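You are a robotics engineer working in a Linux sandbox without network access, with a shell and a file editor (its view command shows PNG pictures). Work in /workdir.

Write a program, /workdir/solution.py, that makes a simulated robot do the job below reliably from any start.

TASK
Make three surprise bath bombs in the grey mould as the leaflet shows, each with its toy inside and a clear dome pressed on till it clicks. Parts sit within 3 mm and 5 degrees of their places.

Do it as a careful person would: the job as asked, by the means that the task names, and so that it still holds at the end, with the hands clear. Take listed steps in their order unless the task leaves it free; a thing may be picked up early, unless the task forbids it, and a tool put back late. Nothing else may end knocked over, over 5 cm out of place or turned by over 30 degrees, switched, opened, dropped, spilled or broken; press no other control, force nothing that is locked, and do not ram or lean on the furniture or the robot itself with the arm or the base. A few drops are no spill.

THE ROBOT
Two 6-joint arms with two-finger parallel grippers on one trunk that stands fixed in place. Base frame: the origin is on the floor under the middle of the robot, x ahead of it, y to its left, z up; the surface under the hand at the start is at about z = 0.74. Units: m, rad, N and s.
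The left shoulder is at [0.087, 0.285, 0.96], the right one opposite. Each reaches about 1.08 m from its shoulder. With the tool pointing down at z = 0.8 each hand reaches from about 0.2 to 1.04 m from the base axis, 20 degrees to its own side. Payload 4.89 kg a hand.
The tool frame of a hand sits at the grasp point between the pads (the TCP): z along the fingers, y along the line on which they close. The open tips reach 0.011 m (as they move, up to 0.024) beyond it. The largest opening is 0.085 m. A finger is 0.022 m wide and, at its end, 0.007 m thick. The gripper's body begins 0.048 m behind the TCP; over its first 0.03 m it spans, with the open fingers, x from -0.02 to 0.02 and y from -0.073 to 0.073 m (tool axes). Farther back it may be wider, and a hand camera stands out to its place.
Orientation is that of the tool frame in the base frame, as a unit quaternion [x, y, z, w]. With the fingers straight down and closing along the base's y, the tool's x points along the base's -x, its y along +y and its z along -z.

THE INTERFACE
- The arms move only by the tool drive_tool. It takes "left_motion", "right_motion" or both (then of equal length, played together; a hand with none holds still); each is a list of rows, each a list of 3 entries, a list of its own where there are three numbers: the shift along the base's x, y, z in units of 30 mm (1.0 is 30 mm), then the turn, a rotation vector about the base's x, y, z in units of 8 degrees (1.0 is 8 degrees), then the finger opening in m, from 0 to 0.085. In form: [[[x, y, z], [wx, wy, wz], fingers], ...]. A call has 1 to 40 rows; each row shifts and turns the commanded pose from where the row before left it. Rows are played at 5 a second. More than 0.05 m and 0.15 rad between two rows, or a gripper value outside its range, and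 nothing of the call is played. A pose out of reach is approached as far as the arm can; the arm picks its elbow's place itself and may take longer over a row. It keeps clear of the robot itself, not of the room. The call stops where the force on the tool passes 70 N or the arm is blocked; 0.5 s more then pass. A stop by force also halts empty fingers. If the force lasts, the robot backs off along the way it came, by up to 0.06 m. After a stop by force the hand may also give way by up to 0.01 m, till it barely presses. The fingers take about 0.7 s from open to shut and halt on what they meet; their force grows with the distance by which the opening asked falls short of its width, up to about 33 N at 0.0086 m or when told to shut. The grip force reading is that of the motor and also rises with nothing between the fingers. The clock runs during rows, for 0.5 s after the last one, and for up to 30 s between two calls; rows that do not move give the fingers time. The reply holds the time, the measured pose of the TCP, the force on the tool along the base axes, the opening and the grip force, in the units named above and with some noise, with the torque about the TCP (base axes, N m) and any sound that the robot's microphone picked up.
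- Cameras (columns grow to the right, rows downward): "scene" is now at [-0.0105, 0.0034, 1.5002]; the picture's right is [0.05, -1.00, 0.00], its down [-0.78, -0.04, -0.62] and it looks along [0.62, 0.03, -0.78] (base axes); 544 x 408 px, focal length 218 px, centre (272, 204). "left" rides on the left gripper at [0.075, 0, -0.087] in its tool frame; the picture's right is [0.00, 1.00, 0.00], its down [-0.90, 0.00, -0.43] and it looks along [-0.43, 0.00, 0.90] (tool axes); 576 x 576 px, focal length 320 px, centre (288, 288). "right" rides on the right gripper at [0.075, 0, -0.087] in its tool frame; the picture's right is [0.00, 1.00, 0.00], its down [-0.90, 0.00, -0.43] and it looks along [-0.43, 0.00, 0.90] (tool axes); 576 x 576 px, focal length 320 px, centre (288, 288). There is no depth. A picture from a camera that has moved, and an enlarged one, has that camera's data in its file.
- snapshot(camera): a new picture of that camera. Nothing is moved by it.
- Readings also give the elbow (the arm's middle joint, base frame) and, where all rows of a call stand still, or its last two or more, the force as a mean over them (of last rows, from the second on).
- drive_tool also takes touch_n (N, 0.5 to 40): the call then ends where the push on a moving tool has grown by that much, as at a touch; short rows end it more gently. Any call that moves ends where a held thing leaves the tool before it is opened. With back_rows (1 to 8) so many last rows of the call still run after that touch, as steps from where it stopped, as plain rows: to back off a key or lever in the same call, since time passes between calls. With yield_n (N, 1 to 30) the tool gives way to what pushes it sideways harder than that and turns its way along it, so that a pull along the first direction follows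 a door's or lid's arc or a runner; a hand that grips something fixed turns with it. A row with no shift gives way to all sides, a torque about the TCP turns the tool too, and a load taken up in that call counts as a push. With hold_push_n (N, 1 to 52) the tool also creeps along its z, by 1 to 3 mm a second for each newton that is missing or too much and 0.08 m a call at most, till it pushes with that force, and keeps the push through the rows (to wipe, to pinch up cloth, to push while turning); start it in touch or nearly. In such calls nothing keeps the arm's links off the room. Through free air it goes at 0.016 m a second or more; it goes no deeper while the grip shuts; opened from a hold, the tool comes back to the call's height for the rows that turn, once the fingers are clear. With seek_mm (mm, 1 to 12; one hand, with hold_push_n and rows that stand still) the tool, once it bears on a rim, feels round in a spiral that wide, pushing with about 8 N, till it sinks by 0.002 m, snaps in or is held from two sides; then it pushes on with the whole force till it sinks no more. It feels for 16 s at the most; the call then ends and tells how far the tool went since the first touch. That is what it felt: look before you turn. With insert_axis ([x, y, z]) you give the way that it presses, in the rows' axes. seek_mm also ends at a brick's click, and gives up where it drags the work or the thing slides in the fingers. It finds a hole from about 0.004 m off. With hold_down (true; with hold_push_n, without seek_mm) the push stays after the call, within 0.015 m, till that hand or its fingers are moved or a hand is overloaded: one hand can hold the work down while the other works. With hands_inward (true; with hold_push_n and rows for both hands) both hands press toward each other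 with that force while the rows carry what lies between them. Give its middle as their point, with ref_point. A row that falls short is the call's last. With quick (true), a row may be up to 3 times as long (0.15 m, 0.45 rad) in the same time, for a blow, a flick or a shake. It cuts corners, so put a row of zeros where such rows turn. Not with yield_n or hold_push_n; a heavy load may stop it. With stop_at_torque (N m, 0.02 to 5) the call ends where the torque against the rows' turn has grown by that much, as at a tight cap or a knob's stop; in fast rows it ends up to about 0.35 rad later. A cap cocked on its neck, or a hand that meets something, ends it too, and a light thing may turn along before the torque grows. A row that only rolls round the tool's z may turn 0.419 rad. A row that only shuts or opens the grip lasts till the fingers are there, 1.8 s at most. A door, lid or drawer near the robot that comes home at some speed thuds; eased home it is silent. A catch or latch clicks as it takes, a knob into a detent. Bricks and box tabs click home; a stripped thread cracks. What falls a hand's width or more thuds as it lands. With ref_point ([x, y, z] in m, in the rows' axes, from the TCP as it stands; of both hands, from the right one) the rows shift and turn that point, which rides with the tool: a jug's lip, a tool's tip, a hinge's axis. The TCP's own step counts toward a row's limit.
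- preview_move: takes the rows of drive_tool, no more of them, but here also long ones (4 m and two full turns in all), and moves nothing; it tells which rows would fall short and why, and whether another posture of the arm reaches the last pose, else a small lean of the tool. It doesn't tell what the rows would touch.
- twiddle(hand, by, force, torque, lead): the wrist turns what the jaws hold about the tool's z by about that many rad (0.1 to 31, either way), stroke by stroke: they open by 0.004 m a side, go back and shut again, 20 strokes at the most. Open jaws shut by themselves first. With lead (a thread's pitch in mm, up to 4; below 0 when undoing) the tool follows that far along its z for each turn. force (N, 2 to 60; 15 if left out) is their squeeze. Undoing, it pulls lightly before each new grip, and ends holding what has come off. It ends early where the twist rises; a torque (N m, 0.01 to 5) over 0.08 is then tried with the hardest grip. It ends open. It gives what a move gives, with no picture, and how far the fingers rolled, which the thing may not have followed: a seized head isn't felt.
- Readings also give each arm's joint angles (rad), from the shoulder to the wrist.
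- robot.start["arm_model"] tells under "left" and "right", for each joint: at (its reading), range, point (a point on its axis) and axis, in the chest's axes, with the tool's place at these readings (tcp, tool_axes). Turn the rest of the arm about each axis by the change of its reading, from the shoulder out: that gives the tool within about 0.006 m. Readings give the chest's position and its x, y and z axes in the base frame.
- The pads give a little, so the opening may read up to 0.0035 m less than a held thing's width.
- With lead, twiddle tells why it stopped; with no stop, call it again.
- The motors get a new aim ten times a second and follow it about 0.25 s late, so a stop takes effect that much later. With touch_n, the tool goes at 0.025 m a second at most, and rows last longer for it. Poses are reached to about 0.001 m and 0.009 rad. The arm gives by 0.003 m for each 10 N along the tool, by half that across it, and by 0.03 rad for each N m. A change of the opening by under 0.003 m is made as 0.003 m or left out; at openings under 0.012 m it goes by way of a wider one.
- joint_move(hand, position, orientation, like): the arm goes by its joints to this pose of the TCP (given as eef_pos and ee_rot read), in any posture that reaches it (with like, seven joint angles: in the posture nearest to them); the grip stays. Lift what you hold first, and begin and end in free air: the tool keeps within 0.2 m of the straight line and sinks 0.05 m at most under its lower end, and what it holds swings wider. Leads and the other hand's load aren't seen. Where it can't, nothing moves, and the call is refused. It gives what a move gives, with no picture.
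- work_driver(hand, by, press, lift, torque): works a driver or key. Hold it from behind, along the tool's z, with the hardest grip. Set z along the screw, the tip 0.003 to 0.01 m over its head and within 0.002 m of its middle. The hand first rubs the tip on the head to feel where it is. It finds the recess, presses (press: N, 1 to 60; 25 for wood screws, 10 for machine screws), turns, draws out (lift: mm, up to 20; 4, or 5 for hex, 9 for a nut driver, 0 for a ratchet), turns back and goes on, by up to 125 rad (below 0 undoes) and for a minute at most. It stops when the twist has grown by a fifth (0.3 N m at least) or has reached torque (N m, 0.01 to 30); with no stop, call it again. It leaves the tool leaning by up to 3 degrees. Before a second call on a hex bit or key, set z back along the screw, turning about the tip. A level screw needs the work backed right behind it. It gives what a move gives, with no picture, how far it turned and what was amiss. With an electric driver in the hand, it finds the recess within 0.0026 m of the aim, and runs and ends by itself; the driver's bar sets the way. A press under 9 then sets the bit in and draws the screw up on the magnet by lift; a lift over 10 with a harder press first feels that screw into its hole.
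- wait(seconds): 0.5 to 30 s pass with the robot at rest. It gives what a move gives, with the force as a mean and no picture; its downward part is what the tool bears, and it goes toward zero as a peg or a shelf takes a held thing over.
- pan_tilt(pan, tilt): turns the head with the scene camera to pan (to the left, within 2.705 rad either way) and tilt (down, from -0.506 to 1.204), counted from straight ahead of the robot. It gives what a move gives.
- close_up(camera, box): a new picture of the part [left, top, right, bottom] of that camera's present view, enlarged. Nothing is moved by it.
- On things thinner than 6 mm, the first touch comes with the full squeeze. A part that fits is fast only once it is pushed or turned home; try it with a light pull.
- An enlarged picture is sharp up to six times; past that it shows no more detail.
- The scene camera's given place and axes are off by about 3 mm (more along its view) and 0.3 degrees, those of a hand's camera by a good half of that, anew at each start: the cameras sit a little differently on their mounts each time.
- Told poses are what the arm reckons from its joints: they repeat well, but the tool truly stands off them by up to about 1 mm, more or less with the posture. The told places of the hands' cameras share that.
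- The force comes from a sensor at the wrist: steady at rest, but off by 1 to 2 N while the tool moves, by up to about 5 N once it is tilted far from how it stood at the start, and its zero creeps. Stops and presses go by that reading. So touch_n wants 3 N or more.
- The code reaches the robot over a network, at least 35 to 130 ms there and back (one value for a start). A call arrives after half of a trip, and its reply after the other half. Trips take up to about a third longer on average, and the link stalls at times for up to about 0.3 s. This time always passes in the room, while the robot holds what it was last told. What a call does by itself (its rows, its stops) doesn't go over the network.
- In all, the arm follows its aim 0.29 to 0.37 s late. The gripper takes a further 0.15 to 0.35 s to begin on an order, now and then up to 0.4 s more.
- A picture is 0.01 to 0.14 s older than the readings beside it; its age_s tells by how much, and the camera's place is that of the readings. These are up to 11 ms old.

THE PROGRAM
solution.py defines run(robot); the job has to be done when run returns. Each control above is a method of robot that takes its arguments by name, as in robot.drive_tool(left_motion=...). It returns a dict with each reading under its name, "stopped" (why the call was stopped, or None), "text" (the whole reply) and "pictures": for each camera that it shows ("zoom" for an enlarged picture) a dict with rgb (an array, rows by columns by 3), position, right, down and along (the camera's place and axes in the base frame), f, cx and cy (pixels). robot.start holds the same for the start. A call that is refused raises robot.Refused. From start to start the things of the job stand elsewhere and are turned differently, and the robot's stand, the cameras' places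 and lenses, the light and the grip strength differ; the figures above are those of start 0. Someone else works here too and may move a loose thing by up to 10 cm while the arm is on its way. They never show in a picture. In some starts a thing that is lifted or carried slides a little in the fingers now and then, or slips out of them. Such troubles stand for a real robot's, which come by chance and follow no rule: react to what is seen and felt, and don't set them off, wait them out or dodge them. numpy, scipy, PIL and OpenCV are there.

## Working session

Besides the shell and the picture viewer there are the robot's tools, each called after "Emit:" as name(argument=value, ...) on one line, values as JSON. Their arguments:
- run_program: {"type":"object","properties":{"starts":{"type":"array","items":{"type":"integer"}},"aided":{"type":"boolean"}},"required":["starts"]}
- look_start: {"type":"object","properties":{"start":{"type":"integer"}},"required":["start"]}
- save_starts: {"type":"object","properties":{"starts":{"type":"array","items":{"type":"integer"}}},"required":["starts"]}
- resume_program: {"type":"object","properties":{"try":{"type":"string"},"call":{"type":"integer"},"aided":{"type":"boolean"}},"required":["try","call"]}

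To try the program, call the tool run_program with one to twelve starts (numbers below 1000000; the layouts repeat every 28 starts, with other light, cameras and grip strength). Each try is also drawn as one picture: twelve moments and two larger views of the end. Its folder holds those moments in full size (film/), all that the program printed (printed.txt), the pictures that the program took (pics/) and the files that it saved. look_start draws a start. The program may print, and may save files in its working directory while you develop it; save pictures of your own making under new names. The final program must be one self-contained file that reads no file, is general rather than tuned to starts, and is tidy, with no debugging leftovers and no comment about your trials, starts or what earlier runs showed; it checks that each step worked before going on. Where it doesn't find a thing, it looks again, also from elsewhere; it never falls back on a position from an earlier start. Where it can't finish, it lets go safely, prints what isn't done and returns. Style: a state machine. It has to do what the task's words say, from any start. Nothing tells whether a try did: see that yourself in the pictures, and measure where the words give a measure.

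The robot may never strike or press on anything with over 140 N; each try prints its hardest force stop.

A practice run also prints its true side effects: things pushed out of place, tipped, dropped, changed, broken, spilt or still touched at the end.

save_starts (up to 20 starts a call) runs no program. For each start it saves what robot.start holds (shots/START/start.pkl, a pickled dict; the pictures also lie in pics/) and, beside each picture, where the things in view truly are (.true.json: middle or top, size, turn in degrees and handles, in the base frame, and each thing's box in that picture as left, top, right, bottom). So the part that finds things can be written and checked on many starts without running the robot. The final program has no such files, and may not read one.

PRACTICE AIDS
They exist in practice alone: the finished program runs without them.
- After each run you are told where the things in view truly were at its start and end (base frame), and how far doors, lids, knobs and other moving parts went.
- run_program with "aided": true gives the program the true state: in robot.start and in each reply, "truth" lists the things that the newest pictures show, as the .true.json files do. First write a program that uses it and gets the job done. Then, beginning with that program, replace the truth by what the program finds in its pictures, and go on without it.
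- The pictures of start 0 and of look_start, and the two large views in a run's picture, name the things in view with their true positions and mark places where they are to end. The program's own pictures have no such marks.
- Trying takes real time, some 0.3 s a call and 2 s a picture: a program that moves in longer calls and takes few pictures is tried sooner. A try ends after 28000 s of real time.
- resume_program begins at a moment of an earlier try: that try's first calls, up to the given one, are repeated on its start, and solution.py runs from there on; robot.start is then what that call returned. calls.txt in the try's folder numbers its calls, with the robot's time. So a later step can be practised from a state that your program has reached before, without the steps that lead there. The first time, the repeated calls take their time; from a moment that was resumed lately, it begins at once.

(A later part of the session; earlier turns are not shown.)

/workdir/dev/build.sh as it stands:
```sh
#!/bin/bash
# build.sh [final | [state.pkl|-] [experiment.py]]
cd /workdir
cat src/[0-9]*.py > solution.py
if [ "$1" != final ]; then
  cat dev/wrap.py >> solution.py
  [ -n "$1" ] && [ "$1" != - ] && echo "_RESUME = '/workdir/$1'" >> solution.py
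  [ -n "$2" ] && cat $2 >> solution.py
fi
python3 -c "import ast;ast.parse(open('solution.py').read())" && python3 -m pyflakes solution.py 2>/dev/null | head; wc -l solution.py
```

Emit:
resume_program(try="028_start37", call=285, aided=true)

```text
start 37: the program ran to its end; ended at 622 s after 45 calls; force stops 0; side effects: none; picture: runs/030_start37/film.png
truly, at the start (base frame, m): three cup mould middle [0.566, -0.113, 0.749], turned 105.0 degrees; lower shell middle [0.54, 0.079, 0.761], turned 5.0 degrees; tiny toy duck middle [0.507, -0.273, 0.75], turned -2.0 degrees; upper shell middle [0.648, 0.177, 0.759], turned -90.0 degrees; lower shell middle [0.598, 0.259, 0.761], turned 11.0 degrees; tiny toy fish middle [0.539, -0.504, 0.758], turned 130.0 degrees; upper shell middle [0.724, 0.191, 0.759], turned 1.0 degrees; lower shell middle [0.571, 0.166, 0.761], turned 138.0 degrees; tiny toy frog middle [0.69, -0.251, 0.75], turned -44.0 degrees; upper shell middle [0.689, 0.057, 0.759], turned 90.0 degrees; mould dome middle [0.66, -0.317, 0.773], turned -90.0 degrees; mould dome middle [0.66, -0.405, 0.773], turned -90.0 degrees; mould dome middle [0.547, -0.377, 0.773], turned 133.0 degrees; toy and dome board middle [0.62, -0.405, 0.744], turned -90.0 degrees; measuring jug middle [0.815, -0.525, 0.812], turned -90.0 degrees; shell board middle [0.62, 0.185, 0.744], turned -90.0 degrees
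truly, at the end (base frame, m): three cup mould middle [0.566, -0.113, 0.749], turned 105.0 degrees; lower shell middle [0.58, -0.191, 0.761], turned -24.0 degrees; upper shell middle [0.58, -0.192, 0.783], turned -120.0 degrees; lower shell middle [0.56, -0.114, 0.761], turned -19.0 degrees; upper shell middle [0.56, -0.114, 0.783], turned -26.0 degrees; lower shell middle [0.539, -0.037, 0.761], turned 109.0 degrees; tiny toy frog middle [0.539, -0.037, 0.77], turned 75.0 degrees; upper shell middle [0.689, 0.057, 0.759], turned 90.0 degrees; mould dome middle [0.66, -0.317, 0.773], turned -90.0 degrees; mould dome middle [0.66, -0.405, 0.773], turned -90.0 degrees; mould dome middle [0.547, -0.377, 0.773], turned 133.0 degrees; leaflet middle [0.832, -0.11, 0.873], turned -90.0 degrees; shell board middle [0.62, 0.185, 0.744], turned -90.0 degrees; toy and dome board middle [0.62, -0.405, 0.744], turned -90.0 degrees; strip and cover board middle [0.67, -0.372, 0.558], turned -90.0 degrees
truly, parts that move: kitchen scale tare button slides from 0 (shut) to 2 (open) mm: -0 at the start, -0 to -0 on the way, -0 at the end
real 50 s
```

```bash
cd /workdir; cat runs/030_start37/log.txt
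```

```text
 537 #285 LOCATE yellow upper shell w 85.2
 545 #289    fit f001 Round [720.8 191.3 748.7] t17.2 y-1.3 s1.00 err [0.4 0.4 1.2] true t18 y1.0
 545 #289 APPROACH yellow upper shell w 85.2
 552 #293    fit f002 Round [719.5 191.2 748.6] t17.2 y-1.3 s0.99 err [-0.9  0.3  1.1] true t18 y1.0
 552 #293 GRASP yellow upper shell w 85.2
 552 #293    tool [718.  191.5 775.4] lean 28 roll 7 open 60 width 48 room 0.0 turning
 563 #298 PUT_DOWN yellow upper shell w 47.1
 569 #301    drive [664.4 209.8 778.6] F [-0.9, 2.8, 2.6] w 47.1  
 572 #302    drive [664.4 209.7 774.6] F [-0.8, 3.0, 3.1] w 47.1 stopped in row 10 (left hand): the force on the tool changed by as much as was asked; the commanded pose now l 
 576 #304 LOCATE yellow upper shell w 60.3
 585 #309    fit f003 Round [675.4 209.3 748.5] t0.6 y-1.6 s0.99 err [0.3 0.4 1.5] true t0 y2.0
 585 #309 APPROACH yellow upper shell w 85.2
 589 #313    fit f004 Round [675.3 209.1 747.6] t0.0 y-1.6 s0.90 err [0.3 0.1 0.6] true t0 y2.0
 589 #313 GRASP yellow upper shell w 85.2
 589 #313    tool [675.3 209.1 771.3] lean 0 roll 5 open 62 width 48 room 0.0 
 600 #318 AIM yellow upper shell w 48.0
 606 #320    fit f005 Mould [ 565.8 -112.2  740. ] t0.0 y105.1 s0.91 err [-0.2  0.8 -0.2] true t0 y105.0
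 606 #321    fit f006 Round [ 584.  -128.5  814.3] t0.8 y-28.6 s1.00 err [0.1 0.5 1.3] true t0 y-26.0
 606 #321    fit f007 Round [ 584.6 -128.9  813.5] t1.2 y-29.6 s1.00 err [0.4 0.3 0.5] true t0 y-26.0
 606 #321    fit f008 Round [ 559.6 -113.6  747.5] t0.0 y75.1 s0.92 err [-0.4  0.4  0.3] true t0 y-19.0
 606 #321    fit f009 Toy [ 559.4 -114.1  759.5] t0.0 y75.1 s0.81 err [-0.6 -0.1  0. ] true t0 y75.0
 606 #321 SET_IN yellow upper shell w 48.0
 606 #321    goal [ 560.6 -114.5  794.7] lean 1.2 held [ 0.9  0.2 23.2] planned [ 0.   0.  23.7]
 611 #323    drive [ 560.5 -114.3  801.7] F [-0.5, 0.4, 0.3] w 48.0  
 614 #324    drive [ 560.9 -114.5  795.6] F [-1.0, 0.2, 1.7] w 48.0 stopped in row 14 (left hand): the force on the tool changed by as much as was asked; the commanded pose now l 
 618 #326 CHECK yellow upper shell w 60.0
 621 #329    fit f010 Mould [ 565.7 -112.1  740. ] t0.0 y105.1 s0.98 err [-0.3  0.9 -0.2] true t0 y105.0
 621 #330    fit f011 Round [ 559.8 -114.2  772. ] t2.0 y74.7 s1.00 err [-0.6  0.1  1. ] true t0 y-26.0
 621 #330 PRINT    off [-0.5 -0.3  0.4] 0.0 2.0 1.0
```

```bash
cd /workdir; dev/build.sh
```

```text
1651 solution.py
```

Emit:
run_program(starts=[56,57,58,59,60,61,62,63,64,65,66,67], aided=true)

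```text
start 56: the program ran to its end; ended at 969 s after 502 calls; force stops 0; side effects: none; picture: runs/031_start56/film.png
truly, at the start (base frame, m): three cup mould middle [0.651, -0.006, 0.749], turned -86.0 degrees; lower shell middle [0.542, 0.122, 0.754], turned -133.0 degrees; tiny toy duck middle [0.626, -0.146, 0.752], turned -80.0 degrees; upper shell middle [0.681, 0.301, 0.759], turned -163.0 degrees; lower shell middle [0.564, 0.36, 0.761], turned -87.0 degrees; tiny toy fish middle [0.717, -0.272, 0.758], turned -16.0 degrees; upper shell middle [0.645, 0.227, 0.759], turned 24.0 degrees; lower shell middle [0.567, 0.2, 0.761], turned 35.0 degrees; tiny toy frog middle [0.647, -0.382, 0.758], turned -95.0 degrees; upper shell middle [0.689, 0.373, 0.759], turned 169.0 degrees; mould dome middle [0.539, -0.143, 0.769], turned -153.0 degrees; mould dome middle [0.551, -0.294, 0.773], turned -121.0 degrees; mould dome middle [0.701, -0.407, 0.773], turned -7.0 degrees; shell board middle [0.613, 0.277, 0.744], turned -87.0 degrees; toy and dome board middle [0.62, -0.305, 0.744], turned -90.0 degrees; leaflet middle [0.832, -0.01, 0.873], turned -90.0 degrees
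truly, at the end (base frame, m): three cup mould middle [0.651, -0.006, 0.749], turned -86.0 degrees; lower shell middle [0.651, 0.075, 0.761], turned -174.0 degrees; upper shell middle [0.651, 0.075, 0.783], turned 133.0 degrees; lower shell middle [0.657, -0.005, 0.761], turned -129.0 degrees; upper shell middle [0.657, -0.005, 0.783], turned 0.0 degrees; lower shell middle [0.662, -0.085, 0.761], turned 19.0 degrees; upper shell middle [0.663, -0.085, 0.783], turned 141.0 degrees; mould dome middle [0.662, -0.085, 0.777], turned -136.0 degrees; toy and dome board middle [0.62, -0.305, 0.744], turned -90.0 degrees; shell board middle [0.613, 0.277, 0.744], turned -87.0 degrees
truly, parts that move: kitchen scale tare button slides from 0 (shut) to 2 (open) mm: -0 at the start, -0 to -0 on the way, -0 at the end; lamp button slides from 0 (shut) to 2 (open) mm: -0 at the start, -0 to -0 on the way, -0 at the end
425 fish: it slipped out
553 white upper shell: it slipped out
697 purple upper shell: it does not sit right
737 purple upper shell: it does not sit right
969 All three bath bombs are made.
real 659 s

start 57: the program ran to its end; ended at 741 s after 360 calls; force stops 0; side effects: none; picture: runs/031_start57/film.png
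truly, at the start (base frame, m): three cup mould middle [0.62, 0.031, 0.749], turned -89.0 degrees; lower shell middle [0.615, 0.338, 0.761], turned 45.0 degrees; tiny toy duck middle [0.472, -0.181, 0.758], turned -75.0 degrees; upper shell middle [0.498, 0.17, 0.752], turned -124.0 degrees; lower shell middle [0.483, 0.428, 0.761], turned -14.0 degrees; tiny toy fish middle [0.635, -0.13, 0.758], turned 127.0 degrees; upper shell middle [0.599, 0.226, 0.759], turned -75.0 degrees; lower shell middle [0.486, 0.306, 0.761], turned 150.0 degrees; tiny toy frog middle [0.475, -0.314, 0.758], turned 104.0 degrees; upper shell middle [0.636, 0.424, 0.759], turned -114.0 degrees; mould dome middle [0.46, -0.117, 0.769], turned 102.0 degrees; mould dome middle [0.635, -0.239, 0.773], turned 163.0 degrees; mould dome middle [0.61, -0.343, 0.773], turned -90.0 degrees; kitchen scale tare button middle [0.717, 0.44, 0.759], slid to -0.0 (shut 0.0, open 0.002); kitchen scale middle [0.803, 0.495, 0.749], turned -90.0 degrees; shell board middle [0.565, 0.338, 0.744], turned -90.0 degrees
truly, at the end (base frame, m): three cup mould middle [0.617, 0.032, 0.749], turned -90.0 degrees; lower shell middle [0.624, 0.113, 0.761], turned 30.0 degrees; upper shell middle [0.624, 0.114, 0.783], turned -81.0 degrees; lower shell middle [0.624, 0.032, 0.761], turned -65.0 degrees; upper shell middle [0.624, 0.031, 0.783], turned -106.0 degrees; lower shell middle [0.624, -0.049, 0.761], turned 120.0 degrees; upper shell middle [0.624, -0.048, 0.783], turned -157.0 degrees; mould dome middle [0.623, -0.048, 0.777], turned 102.0 degrees; mould dome middle [0.623, 0.112, 0.777], turned -168.0 degrees; mould dome middle [0.623, 0.032, 0.777], turned -50.0 degrees; shell board middle [0.565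, 0.338, 0.744], turned -90.0 degrees; toy and dome board middle [0.57, -0.255, 0.744], turned -90.0 degrees; measuring jug middle [0.765, -0.375, 0.812], turned -90.0 degrees
truly, parts that move: kitchen scale tare button slides from 0 (shut) to 2 (open) mm: -0 at the start, -0 to -0 on the way, -0 at the end
741 All three bath bombs are made.
real 567 s

start 58: the program ran to its end; ended at 847 s after 422 calls; force stops 0; side effects: none; picture: runs/031_start58/film.png
truly, at the start (base frame, m): three cup mould middle [0.543, -0.018, 0.749], turned -84.0 degrees; lower shell middle [0.476, 0.187, 0.761], turned -90.0 degrees; tiny toy duck middle [0.625, -0.321, 0.752], turned 3.0 degrees; upper shell middle [0.578, 0.29, 0.759], turned 122.0 degrees; lower shell middle [0.534, 0.373, 0.761], turned 38.0 degrees; tiny toy fish middle [0.482, -0.379, 0.758], turned -118.0 degrees; upper shell middle [0.561, 0.184, 0.759], turned -172.0 degrees; lower shell middle [0.495, 0.294, 0.761], turned -76.0 degrees; tiny toy frog middle [0.464, -0.208, 0.758], turned -81.0 degrees; upper shell middle [0.426, 0.128, 0.752], turned -42.0 degrees; mould dome middle [0.526, -0.207, 0.773], turned 95.0 degrees; mould dome middle [0.466, -0.305, 0.773], turned 165.0 degrees; mould dome middle [0.554, -0.406, 0.773], turned -86.0 degrees; leaflet middle [0.732, -0.01, 0.873], turned -90.0 degrees; measuring jug middle [0.715, -0.425, 0.812], turned -90.0 degrees; shell board middle [0.498, 0.286, 0.744], turned -90.0 degrees
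truly, at the end (base frame, m): three cup mould middle [0.54, -0.016, 0.749], turned -82.0 degrees; lower shell middle [0.535, 0.065, 0.761], turned -98.0 degrees; upper shell middle [0.535, 0.065, 0.783], turned 100.0 degrees; lower shell middle [0.546, -0.016, 0.761], turned 1.0 degrees; upper shell middle [0.546, -0.016, 0.783], turned -179.0 degrees; lower shell middle [0.557, -0.096, 0.761], turned -113.0 degrees; upper shell middle [0.556, -0.096, 0.783], turned -3.0 degrees; mould dome middle [0.556, -0.095, 0.777], turned 116.0 degrees; mould dome middle [0.535, 0.064, 0.777], turned -159.0 degrees; toy and dome board middle [0.508, -0.321, 0.744], turned -86.0 degrees; shell board middle [0.498, 0.286, 0.744], turned -90.0 degrees; measuring jug middle [0.715, -0.425, 0.812], turned -90.0 degrees
truly, parts that move: kitchen scale tare button slides from 0 (shut) to 2 (open) mm: -0 at the start, -0 to -0 on the way, -0 at the end
383 fish: the grip missed
848 All three bath bombs are made.
real 635 s

start 59: the program ran to its end; ended at 775 s after 384 calls; force stops 0; side effects: none; picture: runs/031_start59/film.png
truly, at the start (base frame, m): three cup mould middle [0.629, -0.038, 0.749], turned -90.0 degrees; lower shell middle [0.567, 0.164, 0.761], turned -92.0 degrees; tiny toy duck middle [0.561, -0.415, 0.758], turned 27.0 degrees; upper shell middle [0.707, 0.25, 0.759], turned -126.0 degrees; lower shell middle [0.557, 0.317, 0.761], turned -101.0 degrees; upper shell middle [0.665, 0.154, 0.759], turned 75.0 degrees; lower shell middle [0.57, 0.249, 0.761], turned -92.0 degrees; tiny toy frog middle [0.711, -0.441, 0.758], turned 113.0 degrees; upper shell middle [0.663, 0.331, 0.759], turned -92.0 degrees; mould dome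 middle [0.537, -0.29, 0.773], turned -41.0 degrees; mould dome middle [0.677, -0.36, 0.773], turned 58.0 degrees; mould dome middle [0.669, -0.245, 0.773], turned 172.0 degrees; shell board middle [0.615, 0.247, 0.744], turned -92.0 degrees; kitchen scale tare button middle [0.767, 0.34, 0.759], slid to -0.0 (shut 0.0, open 0.002); leaflet middle [0.832, -0.06, 0.873], turned -90.0 degrees; toy and dome board middle [0.616, -0.364, 0.744], turned -89.0 degrees
truly, at the end (base frame, m): three cup mould middle [0.629, -0.038, 0.749], turned -90.0 degrees; lower shell middle [0.635, 0.043, 0.761], turned -88.0 degrees; upper shell middle [0.635, 0.043, 0.783], turned -136.0 degrees; lower shell middle [0.636, -0.038, 0.761], turned -102.0 degrees; upper shell middle [0.636, -0.038, 0.783], turned 57.0 degrees; lower shell middle [0.635, -0.118, 0.761], turned -124.0 degrees; upper shell middle [0.636, -0.118, 0.783], turned -123.0 degrees; mould dome middle [0.635, -0.118, 0.777], turned -11.0 degrees; mould dome middle [0.635, -0.038, 0.777], turned 101.0 degrees; mould dome middle [0.636, 0.042, 0.777], turned -163.0 degrees; toy and dome board middle [0.616, -0.364, 0.744], turned -89.0 degrees; shell board middle [0.615, 0.247, 0.744], turned -92.0 degrees
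truly, parts that move: kitchen scale tare button slides from 0 (shut) to 2 (open) mm: -0 at the start, -0 to -0 on the way, -0 at the end
775 All three bath bombs are made.
real 542 s

start 60: the program ran to its end; ended at 737 s after 378 calls; force stops 0; side effects: none; picture: runs/031_start60/film.png
truly, at the start (base frame, m): three cup mould middle [0.657, -0.004, 0.749], turned 119.0 degrees; lower shell middle [0.625, 0.2, 0.761], turned -90.0 degrees; tiny toy duck middle [0.731, -0.186, 0.758], turned -117.0 degrees; upper shell middle [0.763, 0.271, 0.759], turned 35.0 degrees; lower shell middle [0.59, 0.382, 0.761], turned 62.0 degrees; tiny toy fish middle [0.645, -0.253, 0.758], turned -2.0 degrees; upper shell middle [0.715, 0.2, 0.759], turned -90.0 degrees; lower shell middle [0.674, 0.293, 0.761], turned 67.0 degrees; tiny toy frog middle [0.566, -0.217, 0.758], turned 116.0 degrees; upper shell middle [0.703, 0.378, 0.759], turned 148.0 degrees; mould dome middle [0.539, -0.286, 0.768], turned -105.0 degrees; mould dome middle [0.752, -0.316, 0.773], turned -91.0 degrees; mould dome middle [0.702, -0.391, 0.773], turned -91.0 degrees; shell board middle [0.67, 0.285, 0.744], turned -90.0 degrees; kitchen scale tare button middle [0.817, 0.39, 0.759], slid to -0.0 (shut 0.0, open 0.002); kitchen scale middle [0.903, 0.445, 0.749], turned -90.0 degrees
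truly, at the end (base frame, m): three cup mould middle [0.657, -0.004, 0.749], turned 119.0 degrees; lower shell middle [0.691, -0.077, 0.761], turned -106.0 degrees; upper shell middle [0.691, -0.077, 0.783], turned 5.0 degrees; lower shell middle [0.653, -0.007, 0.761], turned 15.0 degrees; upper shell middle [0.652, -0.007, 0.783], turned -120.0 degrees; lower shell middle [0.613, 0.063, 0.761], turned 52.0 degrees; upper shell middle [0.614, 0.063, 0.783], turned 117.0 degrees; mould dome middle [0.652, -0.007, 0.777], turned -105.0 degrees; mould dome middle [0.613, 0.063, 0.777], turned -92.0 degrees; mould dome middle [0.691, -0.077, 0.777], turned -77.0 degrees; toy and dome board middle [0.664, -0.303, 0.744], turned -91.0 degrees; shell board middle [0.67, 0.285, 0.744], turned -90.0 degrees
truly, parts that move: kitchen scale tare button slides from 0 (shut) to 2 (open) mm: -0 at the start, -0 to -0 on the way, -0 at the end
737 All three bath bombs are made.
real 537 s

start 61: the program ran to its end; ended at 704 s after 344 calls; force stops 0; side effects: none; picture: runs/031_start61/film.png
truly, at the start (base frame, m): three cup mould middle [0.664, 0.051, 0.749], turned -123.0 degrees; lower shell middle [0.584, 0.248, 0.761], turned -96.0 degrees; tiny toy duck middle [0.557, -0.192, 0.758], turned 164.0 degrees; upper shell middle [0.732, 0.35, 0.759], turned 61.0 degrees; lower shell middle [0.603, 0.417, 0.761], turned -88.0 degrees; tiny toy fish middle [0.619, -0.264, 0.758], turned 4.0 degrees; upper shell middle [0.699, 0.25, 0.759], turned -88.0 degrees; lower shell middle [0.587, 0.346, 0.761], turned -146.0 degrees; tiny toy frog middle [0.65, -0.356, 0.758], turned -75.0 degrees; upper shell middle [0.693, 0.42, 0.759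], turned -88.0 degrees; mould dome middle [0.638, -0.17, 0.773], turned -45.0 degrees; mould dome middle [0.694, -0.263, 0.773], turned -87.0 degrees; mould dome middle [0.735, -0.342, 0.773], turned 62.0 degrees; toy and dome board middle [0.654, -0.265, 0.744], turned -87.0 degrees; leaflet middle [0.882, 0.04, 0.873], turned -90.0 degrees; shell board middle [0.651, 0.334, 0.744], turned -88.0 degrees
truly, at the end (base frame, m): three cup mould middle [0.663, 0.05, 0.749], turned -124.0 degrees; lower shell middle [0.712, 0.114, 0.761], turned -114.0 degrees; upper shell middle [0.712, 0.114, 0.783], turned 44.0 degrees; lower shell middle [0.668, 0.048, 0.761], turned -131.0 degrees; upper shell middle [0.668, 0.047, 0.783], turned -105.0 degrees; lower shell middle [0.624, -0.019, 0.761], turned 162.0 degrees; upper shell middle [0.624, -0.02, 0.783], turned -138.0 degrees; mould dome middle [0.712, 0.114, 0.777], turned -35.0 degrees; mould dome middle [0.624, -0.019, 0.777], turned -64.0 degrees; mould dome middle [0.668, 0.047, 0.777], turned 86.0 degrees; shell board middle [0.651, 0.334, 0.744], turned -88.0 degrees; toy and dome board middle [0.654, -0.265, 0.744], turned -87.0 degrees
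truly, parts that move: kitchen scale tare button slides from 0 (shut) to 2 (open) mm: -0 at the start, -0 to -0 on the way, -0 at the end
704 All three bath bombs are made.
real 504 s

start 62: the program ran to its end; ended at 820 s after 419 calls; force stops 0; side effects: none; picture: runs/031_start62/film.png
truly, at the start (base frame, m): three cup mould middle [0.64, 0.09, 0.749], turned -90.0 degrees; lower shell middle [0.531, 0.304, 0.761], turned 117.0 degrees; tiny toy duck middle [0.645, -0.055, 0.752], turned 90.0 degrees; upper shell middle [0.665, 0.385, 0.759], turned -90.0 degrees; lower shell middle [0.511, 0.486, 0.758], turned 70.0 degrees; tiny toy fish middle [0.561, -0.097, 0.758], turned 4.0 degrees; upper shell middle [0.676, 0.256, 0.759], turned -173.0 degrees; lower shell middle [0.525, 0.217, 0.754], turned 143.0 degrees; tiny toy frog middle [0.738, -0.28, 0.749], turned 102.0 degrees; upper shell middle [0.612, 0.451, 0.759], turned -106.0 degrees; mould dome middle [0.67, -0.152, 0.773], turned 55.0 degrees; mould dome middle [0.542, -0.157, 0.773], turned 179.0 degrees; mould dome middle [0.65, -0.299, 0.773], turned -89.0 degrees; toy and dome board middle [0.609, -0.212, 0.744], turned -89.0 degrees; shell board middle [0.62, 0.385, 0.744], turned -90.0 degrees; leaflet middle [0.832, 0.09, 0.873], turned -90.0 degrees
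truly, at the end (base frame, m): three cup mould middle [0.64, 0.09, 0.749], turned -90.0 degrees; lower shell middle [0.646, 0.169, 0.761], turned 104.0 degrees; upper shell middle [0.646, 0.169, 0.783], turned -119.0 degrees; lower shell middle [0.645, 0.09, 0.761], turned 19.0 degrees; upper shell middle [0.646, 0.09, 0.783], turned 173.0 degrees; lower shell middle [0.646, 0.01, 0.761], turned 126.0 degrees; upper shell middle [0.646, 0.01, 0.783], turned -150.0 degrees; mould dome middle [0.646, 0.01, 0.777], turned 66.0 degrees; mould dome middle [0.646, 0.09, 0.777], turned -169.0 degrees; shell board middle [0.62, 0.385, 0.744], turned -90.0 degrees; toy and dome board middle [0.609, -0.212, 0.744], turned -89.0 degrees
truly, parts that move: kitchen scale tare button slides from 0 (shut) to 2 (open) mm: -0 at the start, -0 to -0 on the way, -0 at the end
362 frog: the grip missed
820 All three bath bombs are made.
real 584 s

start 63: the program ran to its end; ended at 932 s after 427 calls; force stops 0; side effects: none; picture: runs/031_start63/film.png
truly, at the start (base frame, m): three cup mould middle [0.673, -0.053, 0.749], turned 82.0 degrees; lower shell middle [0.576, 0.15, 0.761], turned -103.0 degrees; tiny toy duck middle [0.587, -0.361, 0.758], turned 134.0 degrees; upper shell middle [0.683, 0.22, 0.759], turned -19.0 degrees; lower shell middle [0.625, 0.32, 0.761], turned -90.0 degrees; tiny toy fish middle [0.603, -0.308, 0.758], turned 10.0 degrees; upper shell middle [0.715, 0.15, 0.759], turned -90.0 degrees; lower shell middle [0.592, 0.232, 0.761], turned 167.0 degrees; tiny toy frog middle [0.561, -0.284, 0.758], turned 114.0 degrees; upper shell middle [0.727, 0.306, 0.759], turned -144.0 degrees; mould dome middle [0.676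, -0.243, 0.773], turned -39.0 degrees; mould dome middle [0.672, -0.341, 0.773], turned -51.0 degrees; mould dome middle [0.707, -0.444, 0.773], turned -171.0 degrees; kitchen scale tare button middle [0.817, 0.34, 0.759], slid to -0.0 (shut 0.0, open 0.002); toy and dome board middle [0.656, -0.354, 0.744], turned -92.0 degrees; shell board middle [0.67, 0.235, 0.744], turned -90.0 degrees
truly, at the end (base frame, m): three cup mould middle [0.67, -0.051, 0.749], turned 83.0 degrees; lower shell middle [0.655, -0.131, 0.761], turned -127.0 degrees; upper shell middle [0.654, -0.131, 0.783], turned -55.0 degrees; lower shell middle [0.665, -0.05, 0.761], turned -106.0 degrees; upper shell middle [0.664, -0.05, 0.783], turned -97.0 degrees; lower shell middle [0.675, 0.03, 0.761], turned 145.0 degrees; tiny toy frog middle [0.677, 0.031, 0.77], turned 49.0 degrees; upper shell middle [0.587, -0.001, 0.752], turned -165.0 degrees; mould dome middle [0.664, -0.05, 0.777], turned -23.0 degrees; mould dome middle [0.706, 0.151, 0.773], turned -17.0 degrees; mould dome middle [0.654, -0.13, 0.777], turned -136.0 degrees; toy and dome board middle [0.656, -0.354, 0.744], turned -92.0 degrees
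truly, parts that move: kitchen scale tare button slides from 0 (shut) to 2 (open) mm: -0 at the start, -0 to -0 on the way, -0 at the end; lamp head turns from 0 (shut) to 45 (open) degrees: 0.2 at the start, 0.2 to 0.2 on the way, 0.2 at the end
691 dome for the green cup: the purple upper shell is not in its place
740 purple upper shell: the frog is not in its place
785 frog: what was seen is not the part
832 frog: not found
845 frog: what was seen is not the part
874 frog: what was seen is not the part
924 frog: not found
932 Not done: frog, purple upper shell, dome for the green cup
real 665 s

start 64: the program ran to its end; ended at 759 s after 388 calls; force stops 0; side effects: none; picture: runs/031_start64/film.png
truly, at the start (base frame, m): three cup mould middle [0.527, 0.053, 0.749], turned -98.0 degrees; lower shell middle [0.51, 0.266, 0.761], turned -94.0 degrees; tiny toy duck middle [0.457, -0.343, 0.75], turned 69.0 degrees; upper shell middle [0.585, 0.349, 0.759], turned -30.0 degrees; lower shell middle [0.503, 0.433, 0.761], turned -180.0 degrees; tiny toy fish middle [0.479, -0.234, 0.758], turned 138.0 degrees; upper shell middle [0.6, 0.259, 0.759], turned -94.0 degrees; lower shell middle [0.516, 0.351, 0.761], turned -94.0 degrees; tiny toy frog middle [0.455, -0.121, 0.75], turned -99.0 degrees; upper shell middle [0.583, 0.431, 0.759], turned 111.0 degrees; mould dome middle [0.525, -0.142, 0.773], turned -11.0 degrees; mould dome middle [0.61, -0.255, 0.773], turned -90.0 degrees; mould dome middle [0.594, -0.337, 0.773], turned -177.0 degrees; shell board middle [0.561, 0.347, 0.744], turned -94.0 degrees; kitchen scale tare button middle [0.717, 0.44, 0.759], slid to -0.0 (shut 0.0, open 0.002); leaflet middle [0.782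, 0.04, 0.873], turned -90.0 degrees
truly, at the end (base frame, m): three cup mould middle [0.525, 0.056, 0.749], turned -97.0 degrees; lower shell middle [0.54, 0.135, 0.761], turned -119.0 degrees; upper shell middle [0.541, 0.135, 0.783], turned -55.0 degrees; lower shell middle [0.531, 0.055, 0.761], turned 130.0 degrees; upper shell middle [0.531, 0.056, 0.783], turned -118.0 degrees; lower shell middle [0.521, -0.022, 0.763], turned -131.0 degrees; upper shell middle [0.521, -0.026, 0.785], turned 61.0 degrees; mould dome middle [0.54, 0.134, 0.777], turned 13.0 degrees; mould dome middle [0.521, -0.024, 0.777], turned -70.0 degrees; mould dome middle [0.531, 0.055, 0.777], turned -152.0 degrees; shell board middle [0.561, 0.347, 0.744], turned -94.0 degrees; toy and dome board middle [0.57, -0.255, 0.744], turned -90.0 degrees; measuring jug middle [0.765, -0.375, 0.812], turned -90.0 degrees
truly, parts that move: kitchen scale tare button slides from 0 (shut) to 2 (open) mm: -0 at the start, -0 to -0 on the way, -0 at the end
759 All three bath bombs are made.
real 548 s

start 65: the program ran to its end; ended at 733 s after 365 calls; force stops 0; side effects: none; picture: runs/031_start65/film.png
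truly, at the start (base frame, m): three cup mould middle [0.566, -0.113, 0.749], turned 105.0 degrees; lower shell middle [0.54, 0.079, 0.761], turned 5.0 degrees; tiny toy duck middle [0.507, -0.273, 0.75], turned -2.0 degrees; upper shell middle [0.648, 0.177, 0.759], turned -90.0 degrees; lower shell middle [0.598, 0.259, 0.761], turned 11.0 degrees; tiny toy fish middle [0.539, -0.504, 0.758], turned 130.0 degrees; upper shell middle [0.724, 0.191, 0.759], turned 1.0 degrees; lower shell middle [0.571, 0.166, 0.761], turned 138.0 degrees; tiny toy frog middle [0.69, -0.251, 0.75], turned -44.0 degrees; upper shell middle [0.689, 0.057, 0.759], turned 90.0 degrees; mould dome middle [0.66, -0.317, 0.773], turned -90.0 degrees; mould dome middle [0.66, -0.405, 0.773], turned -90.0 degrees; mould dome middle [0.547, -0.377, 0.773], turned 133.0 degrees; shell board middle [0.62, 0.185, 0.744], turned -90.0 degrees; toy and dome board middle [0.62, -0.405, 0.744], turned -90.0 degrees; leaflet middle [0.832, -0.11, 0.873], turned -90.0 degrees
truly, at the end (base frame, m): three cup mould middle [0.566, -0.113, 0.749], turned 105.0 degrees; lower shell middle [0.581, -0.191, 0.761], turned -10.0 degrees; upper shell middle [0.581, -0.191, 0.783], turned -119.0 degrees; lower shell middle [0.56, -0.114, 0.761], turned -18.0 degrees; upper shell middle [0.559, -0.114, 0.783], turned -14.0 degrees; lower shell middle [0.539, -0.036, 0.761], turned 124.0 degrees; upper shell middle [0.54, -0.037, 0.783], turned 62.0 degrees; mould dome middle [0.54, -0.037, 0.777], turned -46.0 degrees; mould dome middle [0.56, -0.114, 0.777], turned -31.0 degrees; mould dome middle [0.581, -0.191, 0.777], turned 134.0 degrees; toy and dome board middle [0.62, -0.405, 0.744], turned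 -90.0 degrees
truly, parts that move: kitchen scale tare button slides from 0 (shut) to 2 (open) mm: -0 at the start, -0 to -0 on the way, -0 at the end
733 All three bath bombs are made.
real 527 s

start 66: the program ran to its end; ended at 933 s after 477 calls; force stops 0; side effects: none; picture: runs/031_start66/film.png
truly, at the start (base frame, m): three cup mould middle [0.625, -0.081, 0.749], turned 90.0 degrees; lower shell middle [0.575, 0.15, 0.761], turned -90.0 degrees; tiny toy duck middle [0.599, -0.377, 0.758], turned 139.0 degrees; upper shell middle [0.663, 0.172, 0.759], turned 176.0 degrees; lower shell middle [0.521, 0.334, 0.761], turned -48.0 degrees; tiny toy fish middle [0.562, -0.334, 0.758], turned 73.0 degrees; upper shell middle [0.664, 0.091, 0.757], turned -126.0 degrees; lower shell middle [0.563, 0.219, 0.761], turned 163.0 degrees; tiny toy frog middle [0.552, -0.398, 0.758], turned -166.0 degrees; upper shell middle [0.665, 0.32, 0.759], turned -90.0 degrees; mould dome middle [0.66, -0.267, 0.773], turned -90.0 degrees; mould dome middle [0.66, -0.355, 0.773], turned -90.0 degrees; mould dome middle [0.668, -0.456, 0.773], turned -58.0 degrees; shell board middle [0.62, 0.235, 0.744], turned -90.0 degrees; toy and dome board middle [0.62, -0.355, 0.744], turned -90.0 degrees; measuring jug middle [0.815, -0.475, 0.812], turned -90.0 degrees
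truly, at the end (base frame, m): three cup mould middle [0.625, -0.081, 0.749], turned 90.0 degrees; lower shell middle [0.619, -0.161, 0.761], turned -107.0 degrees; tiny toy duck middle [0.621, -0.162, 0.77], turned 57.0 degrees; upper shell middle [0.624, -0.163, 0.786], turned -169.0 degrees; lower shell middle [0.619, -0.08, 0.761], turned -78.0 degrees; tiny toy fish middle [0.619, -0.081, 0.77], turned 60.0 degrees; upper shell middle [0.664, 0.091, 0.757], turned -126.0 degrees; lower shell middle [0.62, -0.001, 0.761], turned 146.0 degrees; upper shell middle [0.665, 0.32, 0.759], turned -90.0 degrees; mould dome middle [0.66, -0.267, 0.773], turned -90.0 degrees; mould dome middle [0.66, -0.355, 0.773], turned -90.0 degrees; mould dome middle [0.668, -0.456, 0.773], turned -58.0 degrees; toy and dome board middle [0.62, -0.355, 0.744], turned -90.0 degrees; shell board middle [0.62, 0.235, 0.744], turned -90.0 degrees
truly, parts that move: kitchen scale tare button slides from 0 (shut) to 2 (open) mm: -0 at the start, -0 to -0 on the way, -0 at the end
65 pink lower shell: it has been moved
131 blue lower shell: it has been moved
145 blue lower shell: it has been moved
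158 blue lower shell: it has been moved
172 blue lower shell: it has been moved
186 blue lower shell: it has been moved
603 white upper shell: it does not go in
748 white upper shell: it does not go in
891 white upper shell: it does not go in
891 white upper shell: no place to set it down
891 white upper shell: no place to set it down
891 white upper shell: no place to set it down
891 white upper shell: no place to set it down
891 white upper shell: no place to set it down
891 white upper shell: no place to set it down
891 white upper shell: no place to set it down
891 white upper shell: no place to set it down
891 white upper shell: no place to set it down
891 white upper shell: no place to set it down
932 Not done: white upper shell, yellow upper shell, purple upper shell, dome for the pink cup, dome for the blue cup, dome for the green cup
real 684 s

start 67: the program ran to its end; ended at 857 s after 436 calls; force stops 0; side effects: none; picture: runs/031_start67/film.png
truly, at the start (base frame, m): three cup mould middle [0.714, -0.009, 0.749], turned -91.0 degrees; lower shell middle [0.593, 0.196, 0.761], turned 79.0 degrees; tiny toy duck middle [0.589, -0.405, 0.758], turned -57.0 degrees; upper shell middle [0.741, 0.276, 0.759], turned -30.0 degrees; lower shell middle [0.625, 0.37, 0.761], turned -90.0 degrees; tiny toy fish middle [0.781, -0.262, 0.75], turned -69.0 degrees; upper shell middle [0.694, 0.182, 0.759], turned 8.0 degrees; lower shell middle [0.574, 0.278, 0.761], turned -69.0 degrees; tiny toy frog middle [0.586, -0.14, 0.75], turned -175.0 degrees; upper shell middle [0.715, 0.37, 0.759], turned -90.0 degrees; mould dome middle [0.656, -0.187, 0.773], turned -6.0 degrees; mould dome middle [0.71, -0.305, 0.773], turned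 -90.0 degrees; mould dome middle [0.606, -0.328, 0.773], turned -177.0 degrees; toy and dome board middle [0.67, -0.305, 0.744], turned -90.0 degrees; kitchen scale tare button middle [0.817, 0.39, 0.759], slid to -0.0 (shut 0.0, open 0.002); shell board middle [0.67, 0.285, 0.744], turned -90.0 degrees
truly, at the end (base frame, m): three cup mould middle [0.713, -0.008, 0.749], turned -91.0 degrees; lower shell middle [0.722, 0.071, 0.761], turned 92.0 degrees; upper shell middle [0.722, 0.071, 0.783], turned -46.0 degrees; lower shell middle [0.719, -0.009, 0.761], turned -120.0 degrees; upper shell middle [0.719, -0.008, 0.783], turned 8.0 degrees; lower shell middle [0.718, -0.088, 0.761], turned -101.0 degrees; upper shell middle [0.718, -0.088, 0.783], turned -127.0 degrees; mould dome middle [0.721, 0.072, 0.777], turned 14.0 degrees; mould dome middle [0.717, -0.088, 0.777], turned -58.0 degrees; mould dome middle [0.719, -0.008, 0.777], turned -150.0 degrees; toy and dome board middle [0.67, -0.305, 0.744], turned -90.0 degrees; shell board middle [0.67, 0.285, 0.744], turned -90.0 degrees
truly, parts that move: kitchen scale tare button slides from 0 (shut) to 2 (open) mm: -0 at the start, -0 to -0 on the way, -0 at the end
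83 pink lower shell: it slipped out
312 fish: a finger met something
337 fish: a finger met something
363 fish: a finger met something
388 fish: a finger met something
857 All three bath bombs are made.
real 598 s
```

```bash
cd /workdir; cut -c1-190 runs/031_start63/log.txt | awk '$1>=590 && $1<=800'
```

```text
 592 #290    fit f088 Round [ 676.5 -244.3  747.5] t0.0 y1.8 s0.96 err [ 0.5 -1.3  0. ] true t0 y-39.0
 592 #290 GRASP dome for the blue cup w 84.8
 592 #290    tool [ 676.5 -244.3  779.5] lean 0 roll -2 open 69 width 55 room 0.0 
 604 #295 AIM dome for the blue cup w 53.5
 609 #297    fit f089 Mould [673.2 -54.1 740. ] t0.0 y81.5 s0.93 err [ 0.2 -1.1 -0.3] true t0 y82.0
 609 #298    fit f090 Round [695.5 -41.5 812.9] t1.2 y22.0 s0.99 err [ 1.  -0.7 -0.6] true t1 y-21.0
 609 #298    fit f091 Round [695.5 -41.6 813.1] t1.1 y21.4 s0.99 err [ 1.  -0.8 -0.4] true t1 y-21.0
 609 #298    fit f092 Round [667.8 -53.7 771.5] t0.0 y51.5 s0.91 err [ 0.8 -0.7  0.5] true t0 y-98.0
 609 #298 SET_IN dome for the blue cup w 53.5
 609 #298    goal [666.6 -53.3 784.5] lean 0.8 held [-1.1 -0.2 31.8] planned [ 0.   0.  31.9]
 614 #300    drive [666.3 -54.  793. ] F [-0.3, 0.7, 2.3] w 54.8  
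 618 #301    drive [666.6 -54.  788.7] F [0.2, 0.3, 2.0] w 55.1 stopped in row 14 (right hand): the force on the tool changed by as much as was asked; the commanded pose now  
 642 #305 CHECK dome for the blue cup w 67.3
 646 #308    fit f093 Mould [670.2 -52.7 740. ] t0.0 y82.8 s0.94 err [ 0.2 -1.7 -0.3] true t0 y83.0
 646 #309    fit f094 Round [664.9 -51.5 753.2] t0.2 y53.5 s0.92 err [ 0.9 -1.4  0.7] true t0 y-23.0
 646 #309 PRINT    off [0.7 0.6 0.5] 0.0 0.2 0.92
 646 #309 PRESS dome for the blue cup w 85.1
 656 #313    drive [665.1 -51.5 826.5] F [-0.7, -1.0, 2.9] w 0.0 stopped in row 19 (right hand): the force on the tool changed by as much as was asked; the commanded pose now  ['heard: snap'
 658 #314 LOCATE dome for the green cup w 0.0
 668 #319    fit f095 Round [ 671.6 -342.5  747.9] t0.3 y0.5 s0.96 err [-0.4 -1.3  0.4] true t0 y-51.0
 668 #319 APPROACH dome for the green cup w 85.1
 672 #323    fit f096 Round [ 671.5 -342.3  747.5] t0.0 y0.5 s0.97 err [-0.5 -1.3  0. ] true t0 y-51.0
 672 #323 GRASP dome for the green cup w 85.1
 672 #323    tool [ 671.5 -342.3  779.5] lean 0 roll 6 open 69 width 55 room 0.0 
 684 #328 AIM dome for the green cup w 54.1
 691 #330    fit f097 Mould [671.1 -52.8 740. ] t0.0 y82.7 s0.91 err [ 1.1 -1.8 -0.3] true t0 y83.0
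 691 #331    fit f098 Round [703.1  40.4 812.4] t0.4 y22.4 s0.99 err [ 1.  -0.4 -0.1] true t0 y-25.0
 691 #331    fit f099 Round [703.1  40.4 812.4] t0.3 y22.8 s0.97 err [ 1.  -0.5 -0.1] true t0 y-25.0
 691 #331    fit f100 Round [675.6  28.2 771.5] t0.0 y52.7 s0.50 err [-0.4 -1.8  0.5] true t0 y-166.0
 691 #331 PRINT dome for the green cup: the purple upper shell is not in its place
 691 #331 RECOVER dome for the green cup w 53.5
 691 #331 PUT_DOWN dome for the green cup w 53.5
 698 #334    drive [706.6 149.7 785.3] F [-0.5, -0.4, 1.2] w 53.5  
 701 #335    drive [706.6 149.7 780.3] F [-0.2, 0.4, 2.7] w 53.5 stopped in row 11 (right hand): the force on the tool changed by as much as was asked; the commanded pose now  
 711 #338 LOCATE purple upper shell w 85.1
 721 #342    fit f101 Round [675.4  30.2 771. ] t0.8 y-1.6 s0.99 err [-0.7  0.2 -0. ] true t0 y-166.0
 721 #342 APPROACH purple upper shell w 85.1
 726 #346    fit f102 Round [675.3  30.6 771. ] t0.0 y-1.6 s1.00 err [-0.7  0.6 -0. ] true t0 y-166.0
 726 #346 GRASP purple upper shell w 85.1
 726 #346    tool [675.3  30.6 794.7] lean 0 roll -10 open 62 width 48 room 5.5 
 738 #351 AIM purple upper shell w 46.5
 740 #353    fit f103 Mould [670.4 -50.6 740. ] t0.0 y83.0 s0.81 err [ 0.4  0.4 -0.3] true t0 y83.0
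 740 #354    fit f104 Round [699.2   9.9 814.4] t1.4 y-7.0 s0.97 err [-0.5  1.   0.4] true t1 y-172.0
 740 #354    fit f105 Round [699.6   9.6 813.7] t0.7 y-7.0 s0.98 err [-0.4  0.7 -0.3] true t1 y-172.0
 740 #354    fit f106 Round [674.8  30.9 747.5] t0.0 y53.0 s0.96 err [-0.2  0.9  0.2] true t0 y145.0
 740 #354    fit f107 Toy [675.   30.1 759.5] t0.0 y53.0 s0.36 err [-2.  -0.9 -0. ] true t0 y49.0
 740 #354 PRINT purple upper shell: the frog is not in its place
 740 #354 RECOVER purple upper shell w 46.5
 740 #354 PUT_DOWN purple upper shell w 46.5
 748 #357    drive [587.4  -0.6 768. ] F [-0.4, -0.9, 0.7] w 46.5  
 750 #358    drive [586.3  -0.6 763.2] F [-0.1, -0.9, 1.6] w 46.5 stopped in row 11 (left hand): the force on the tool changed by as much as was asked; the commanded pose now l 
 760 #361 LOCATE frog w 67.3
 772 #366    fit f108 Toy [677.5  30.2 764.8] t5.0 y47.3 s0.61 err [-0.3 -0.4  5.2] true t0 y49.0
 772 #366 LOCATE frog w 85.1
 772 #366 SEARCH frog w 85.1
 785 #372    fit f109 Toy [681.9  26.  761. ] t49.4 y33.0 s0.58 err [-0.5  0.9 -2.1] true t0 y49.0
 785 #372 PRINT frog: what was seen is not the part
 785 #372 RECOVER frog w 85.1
 785 #372 LOCATE frog w 85.1
 785 #372 SEARCH frog w 85.1
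```

```bash
cd /workdir; cat dev/stack.py; cd runs/031_start63; python3 ../../dev/stack.py 3 450 f100* f107* f108* f109*; grep -n "frog" log.txt | head; grep -n -A14 "CHECK frog" log.txt | cut -c1-170 | head -40
```

```text
import sys
from PIL import Image, ImageDraw
cols,h=int(sys.argv[1]),int(sys.argv[2]); ims=[]
for f in sys.argv[3:]:
    im=Image.open(f).convert('RGB'); im=im.resize((im.size[0]*h//im.size[1],h),Image.LANCZOS); ImageDraw.Draw(im).text((3,3),'/'.join(f.split('/')[-2:]),fill=(255,255,0)); ims.append(im)
w=max(i.size[0] for i in ims); W=Image.new('RGB',(cols*w,h*((len(ims)+cols-1)//cols)))
for i,im in enumerate(ims): W.paste(im,(i%cols*w,i//cols*h))
W.save('/tmp/a.png')
9:  51 #23    offsets [ 0.1  1.2 -2.4] [-1.5  1.1  2.6] back 787.0 [('pink low', array([576., 149., 748.])), ('blue low', array([623., 319., 748.])), ('green lo', array([598., 232., 748.])), ('white up', array([678., 217., 748.])), ('yellow u', array([715., 152., 748.])), ('purple u', array([727., 305., 748.])), ('dome for', array([ 707., -450.,  748.])), ('dome for', array([ 676., -247.,  748.])), ('dome for', array([ 671., -346.,  748.])), ('duck', array([ 584., -364.,  748.])), ('fish', array([ 602., -311.,  748.])), ('frog', array([ 560., -291.,  748.]))]
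102: 309 #149 LOCATE frog w 84.8
104: 317 #153 APPROACH frog w 84.8
106: 326 #157 GRASP frog w 84.8
108: 340 #162 AIM frog w 15.8
113: 346 #165 SET_IN frog w 15.8
117: 359 #170 CHECK frog w 28.1
251: 740 #354 PRINT purple upper shell: the frog is not in its place
256: 760 #361 LOCATE frog w 67.3
258: 772 #366 LOCATE frog w 85.1
117: 359 #170 CHECK frog w 28.1
118- 363 #173    fit f050 Mould [673.2 -54.2 740. ] t0.0 y81.4 s1.00 err [ 0.2 -1.2 -0.3] true t0 y82.0
119- 363 #174    fit f051 Toy [680.3  25.5 759.5] t0.5 y48.8 s0.97 err [ 0.3 -1.5  0. ] true t0 y49.0
120- 363 #174 PRINT    off [ 1.  -0.2  0. ] 2.5 0.5 0.97
121- 370 #175 LOCATE white upper shell w 85.1
122- 378 #179    fit f052 Round [682.8 219.8 746.9] t0.7 y-1.2 s1.00 err [-0.4 -0.2 -0.1] true t0 y-19.0
123- 378 #179 APPROACH white upper shell w 85.1
124- 382 #183    fit f053 Round [681.9 219.9 747.5] t0.0 y-1.2 s0.95 err [-1.1 -0.1  0.5] true t0 y-19.0
125- 382 #183 GRASP white upper shell w 85.1
126- 382 #183    tool [681.9 219.9 771.2] lean 0 roll 5 open 62 width 48 room 0.0 
127- 395 #188 AIM white upper shell w 46.9
128- 401 #190    fit f054 Mould [672.1 -51.3 740. ] t0.0 y81.7 s0.90 err [-0.9  1.7 -0.3] true t0 y82.0
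129- 401 #191    fit f055 Round [ 678.5 -151.1  813.6] t1.4 y-38.4 s0.98 err [-0.4  1.7  0.6] true t0 y-56.0
130- 401 #191    fit f056 Round [ 678.8 -151.4  813.2] t0.1 y-38.6 s0.99 err [-0.2  1.6  0.2] true t0 y-56.0
131- 401 #191    fit f057 Round [ 654.  -129.8  747.5] t0.0 y51.7 s0.96 err [0.  1.2 0.3] true t0 y-127.0
```

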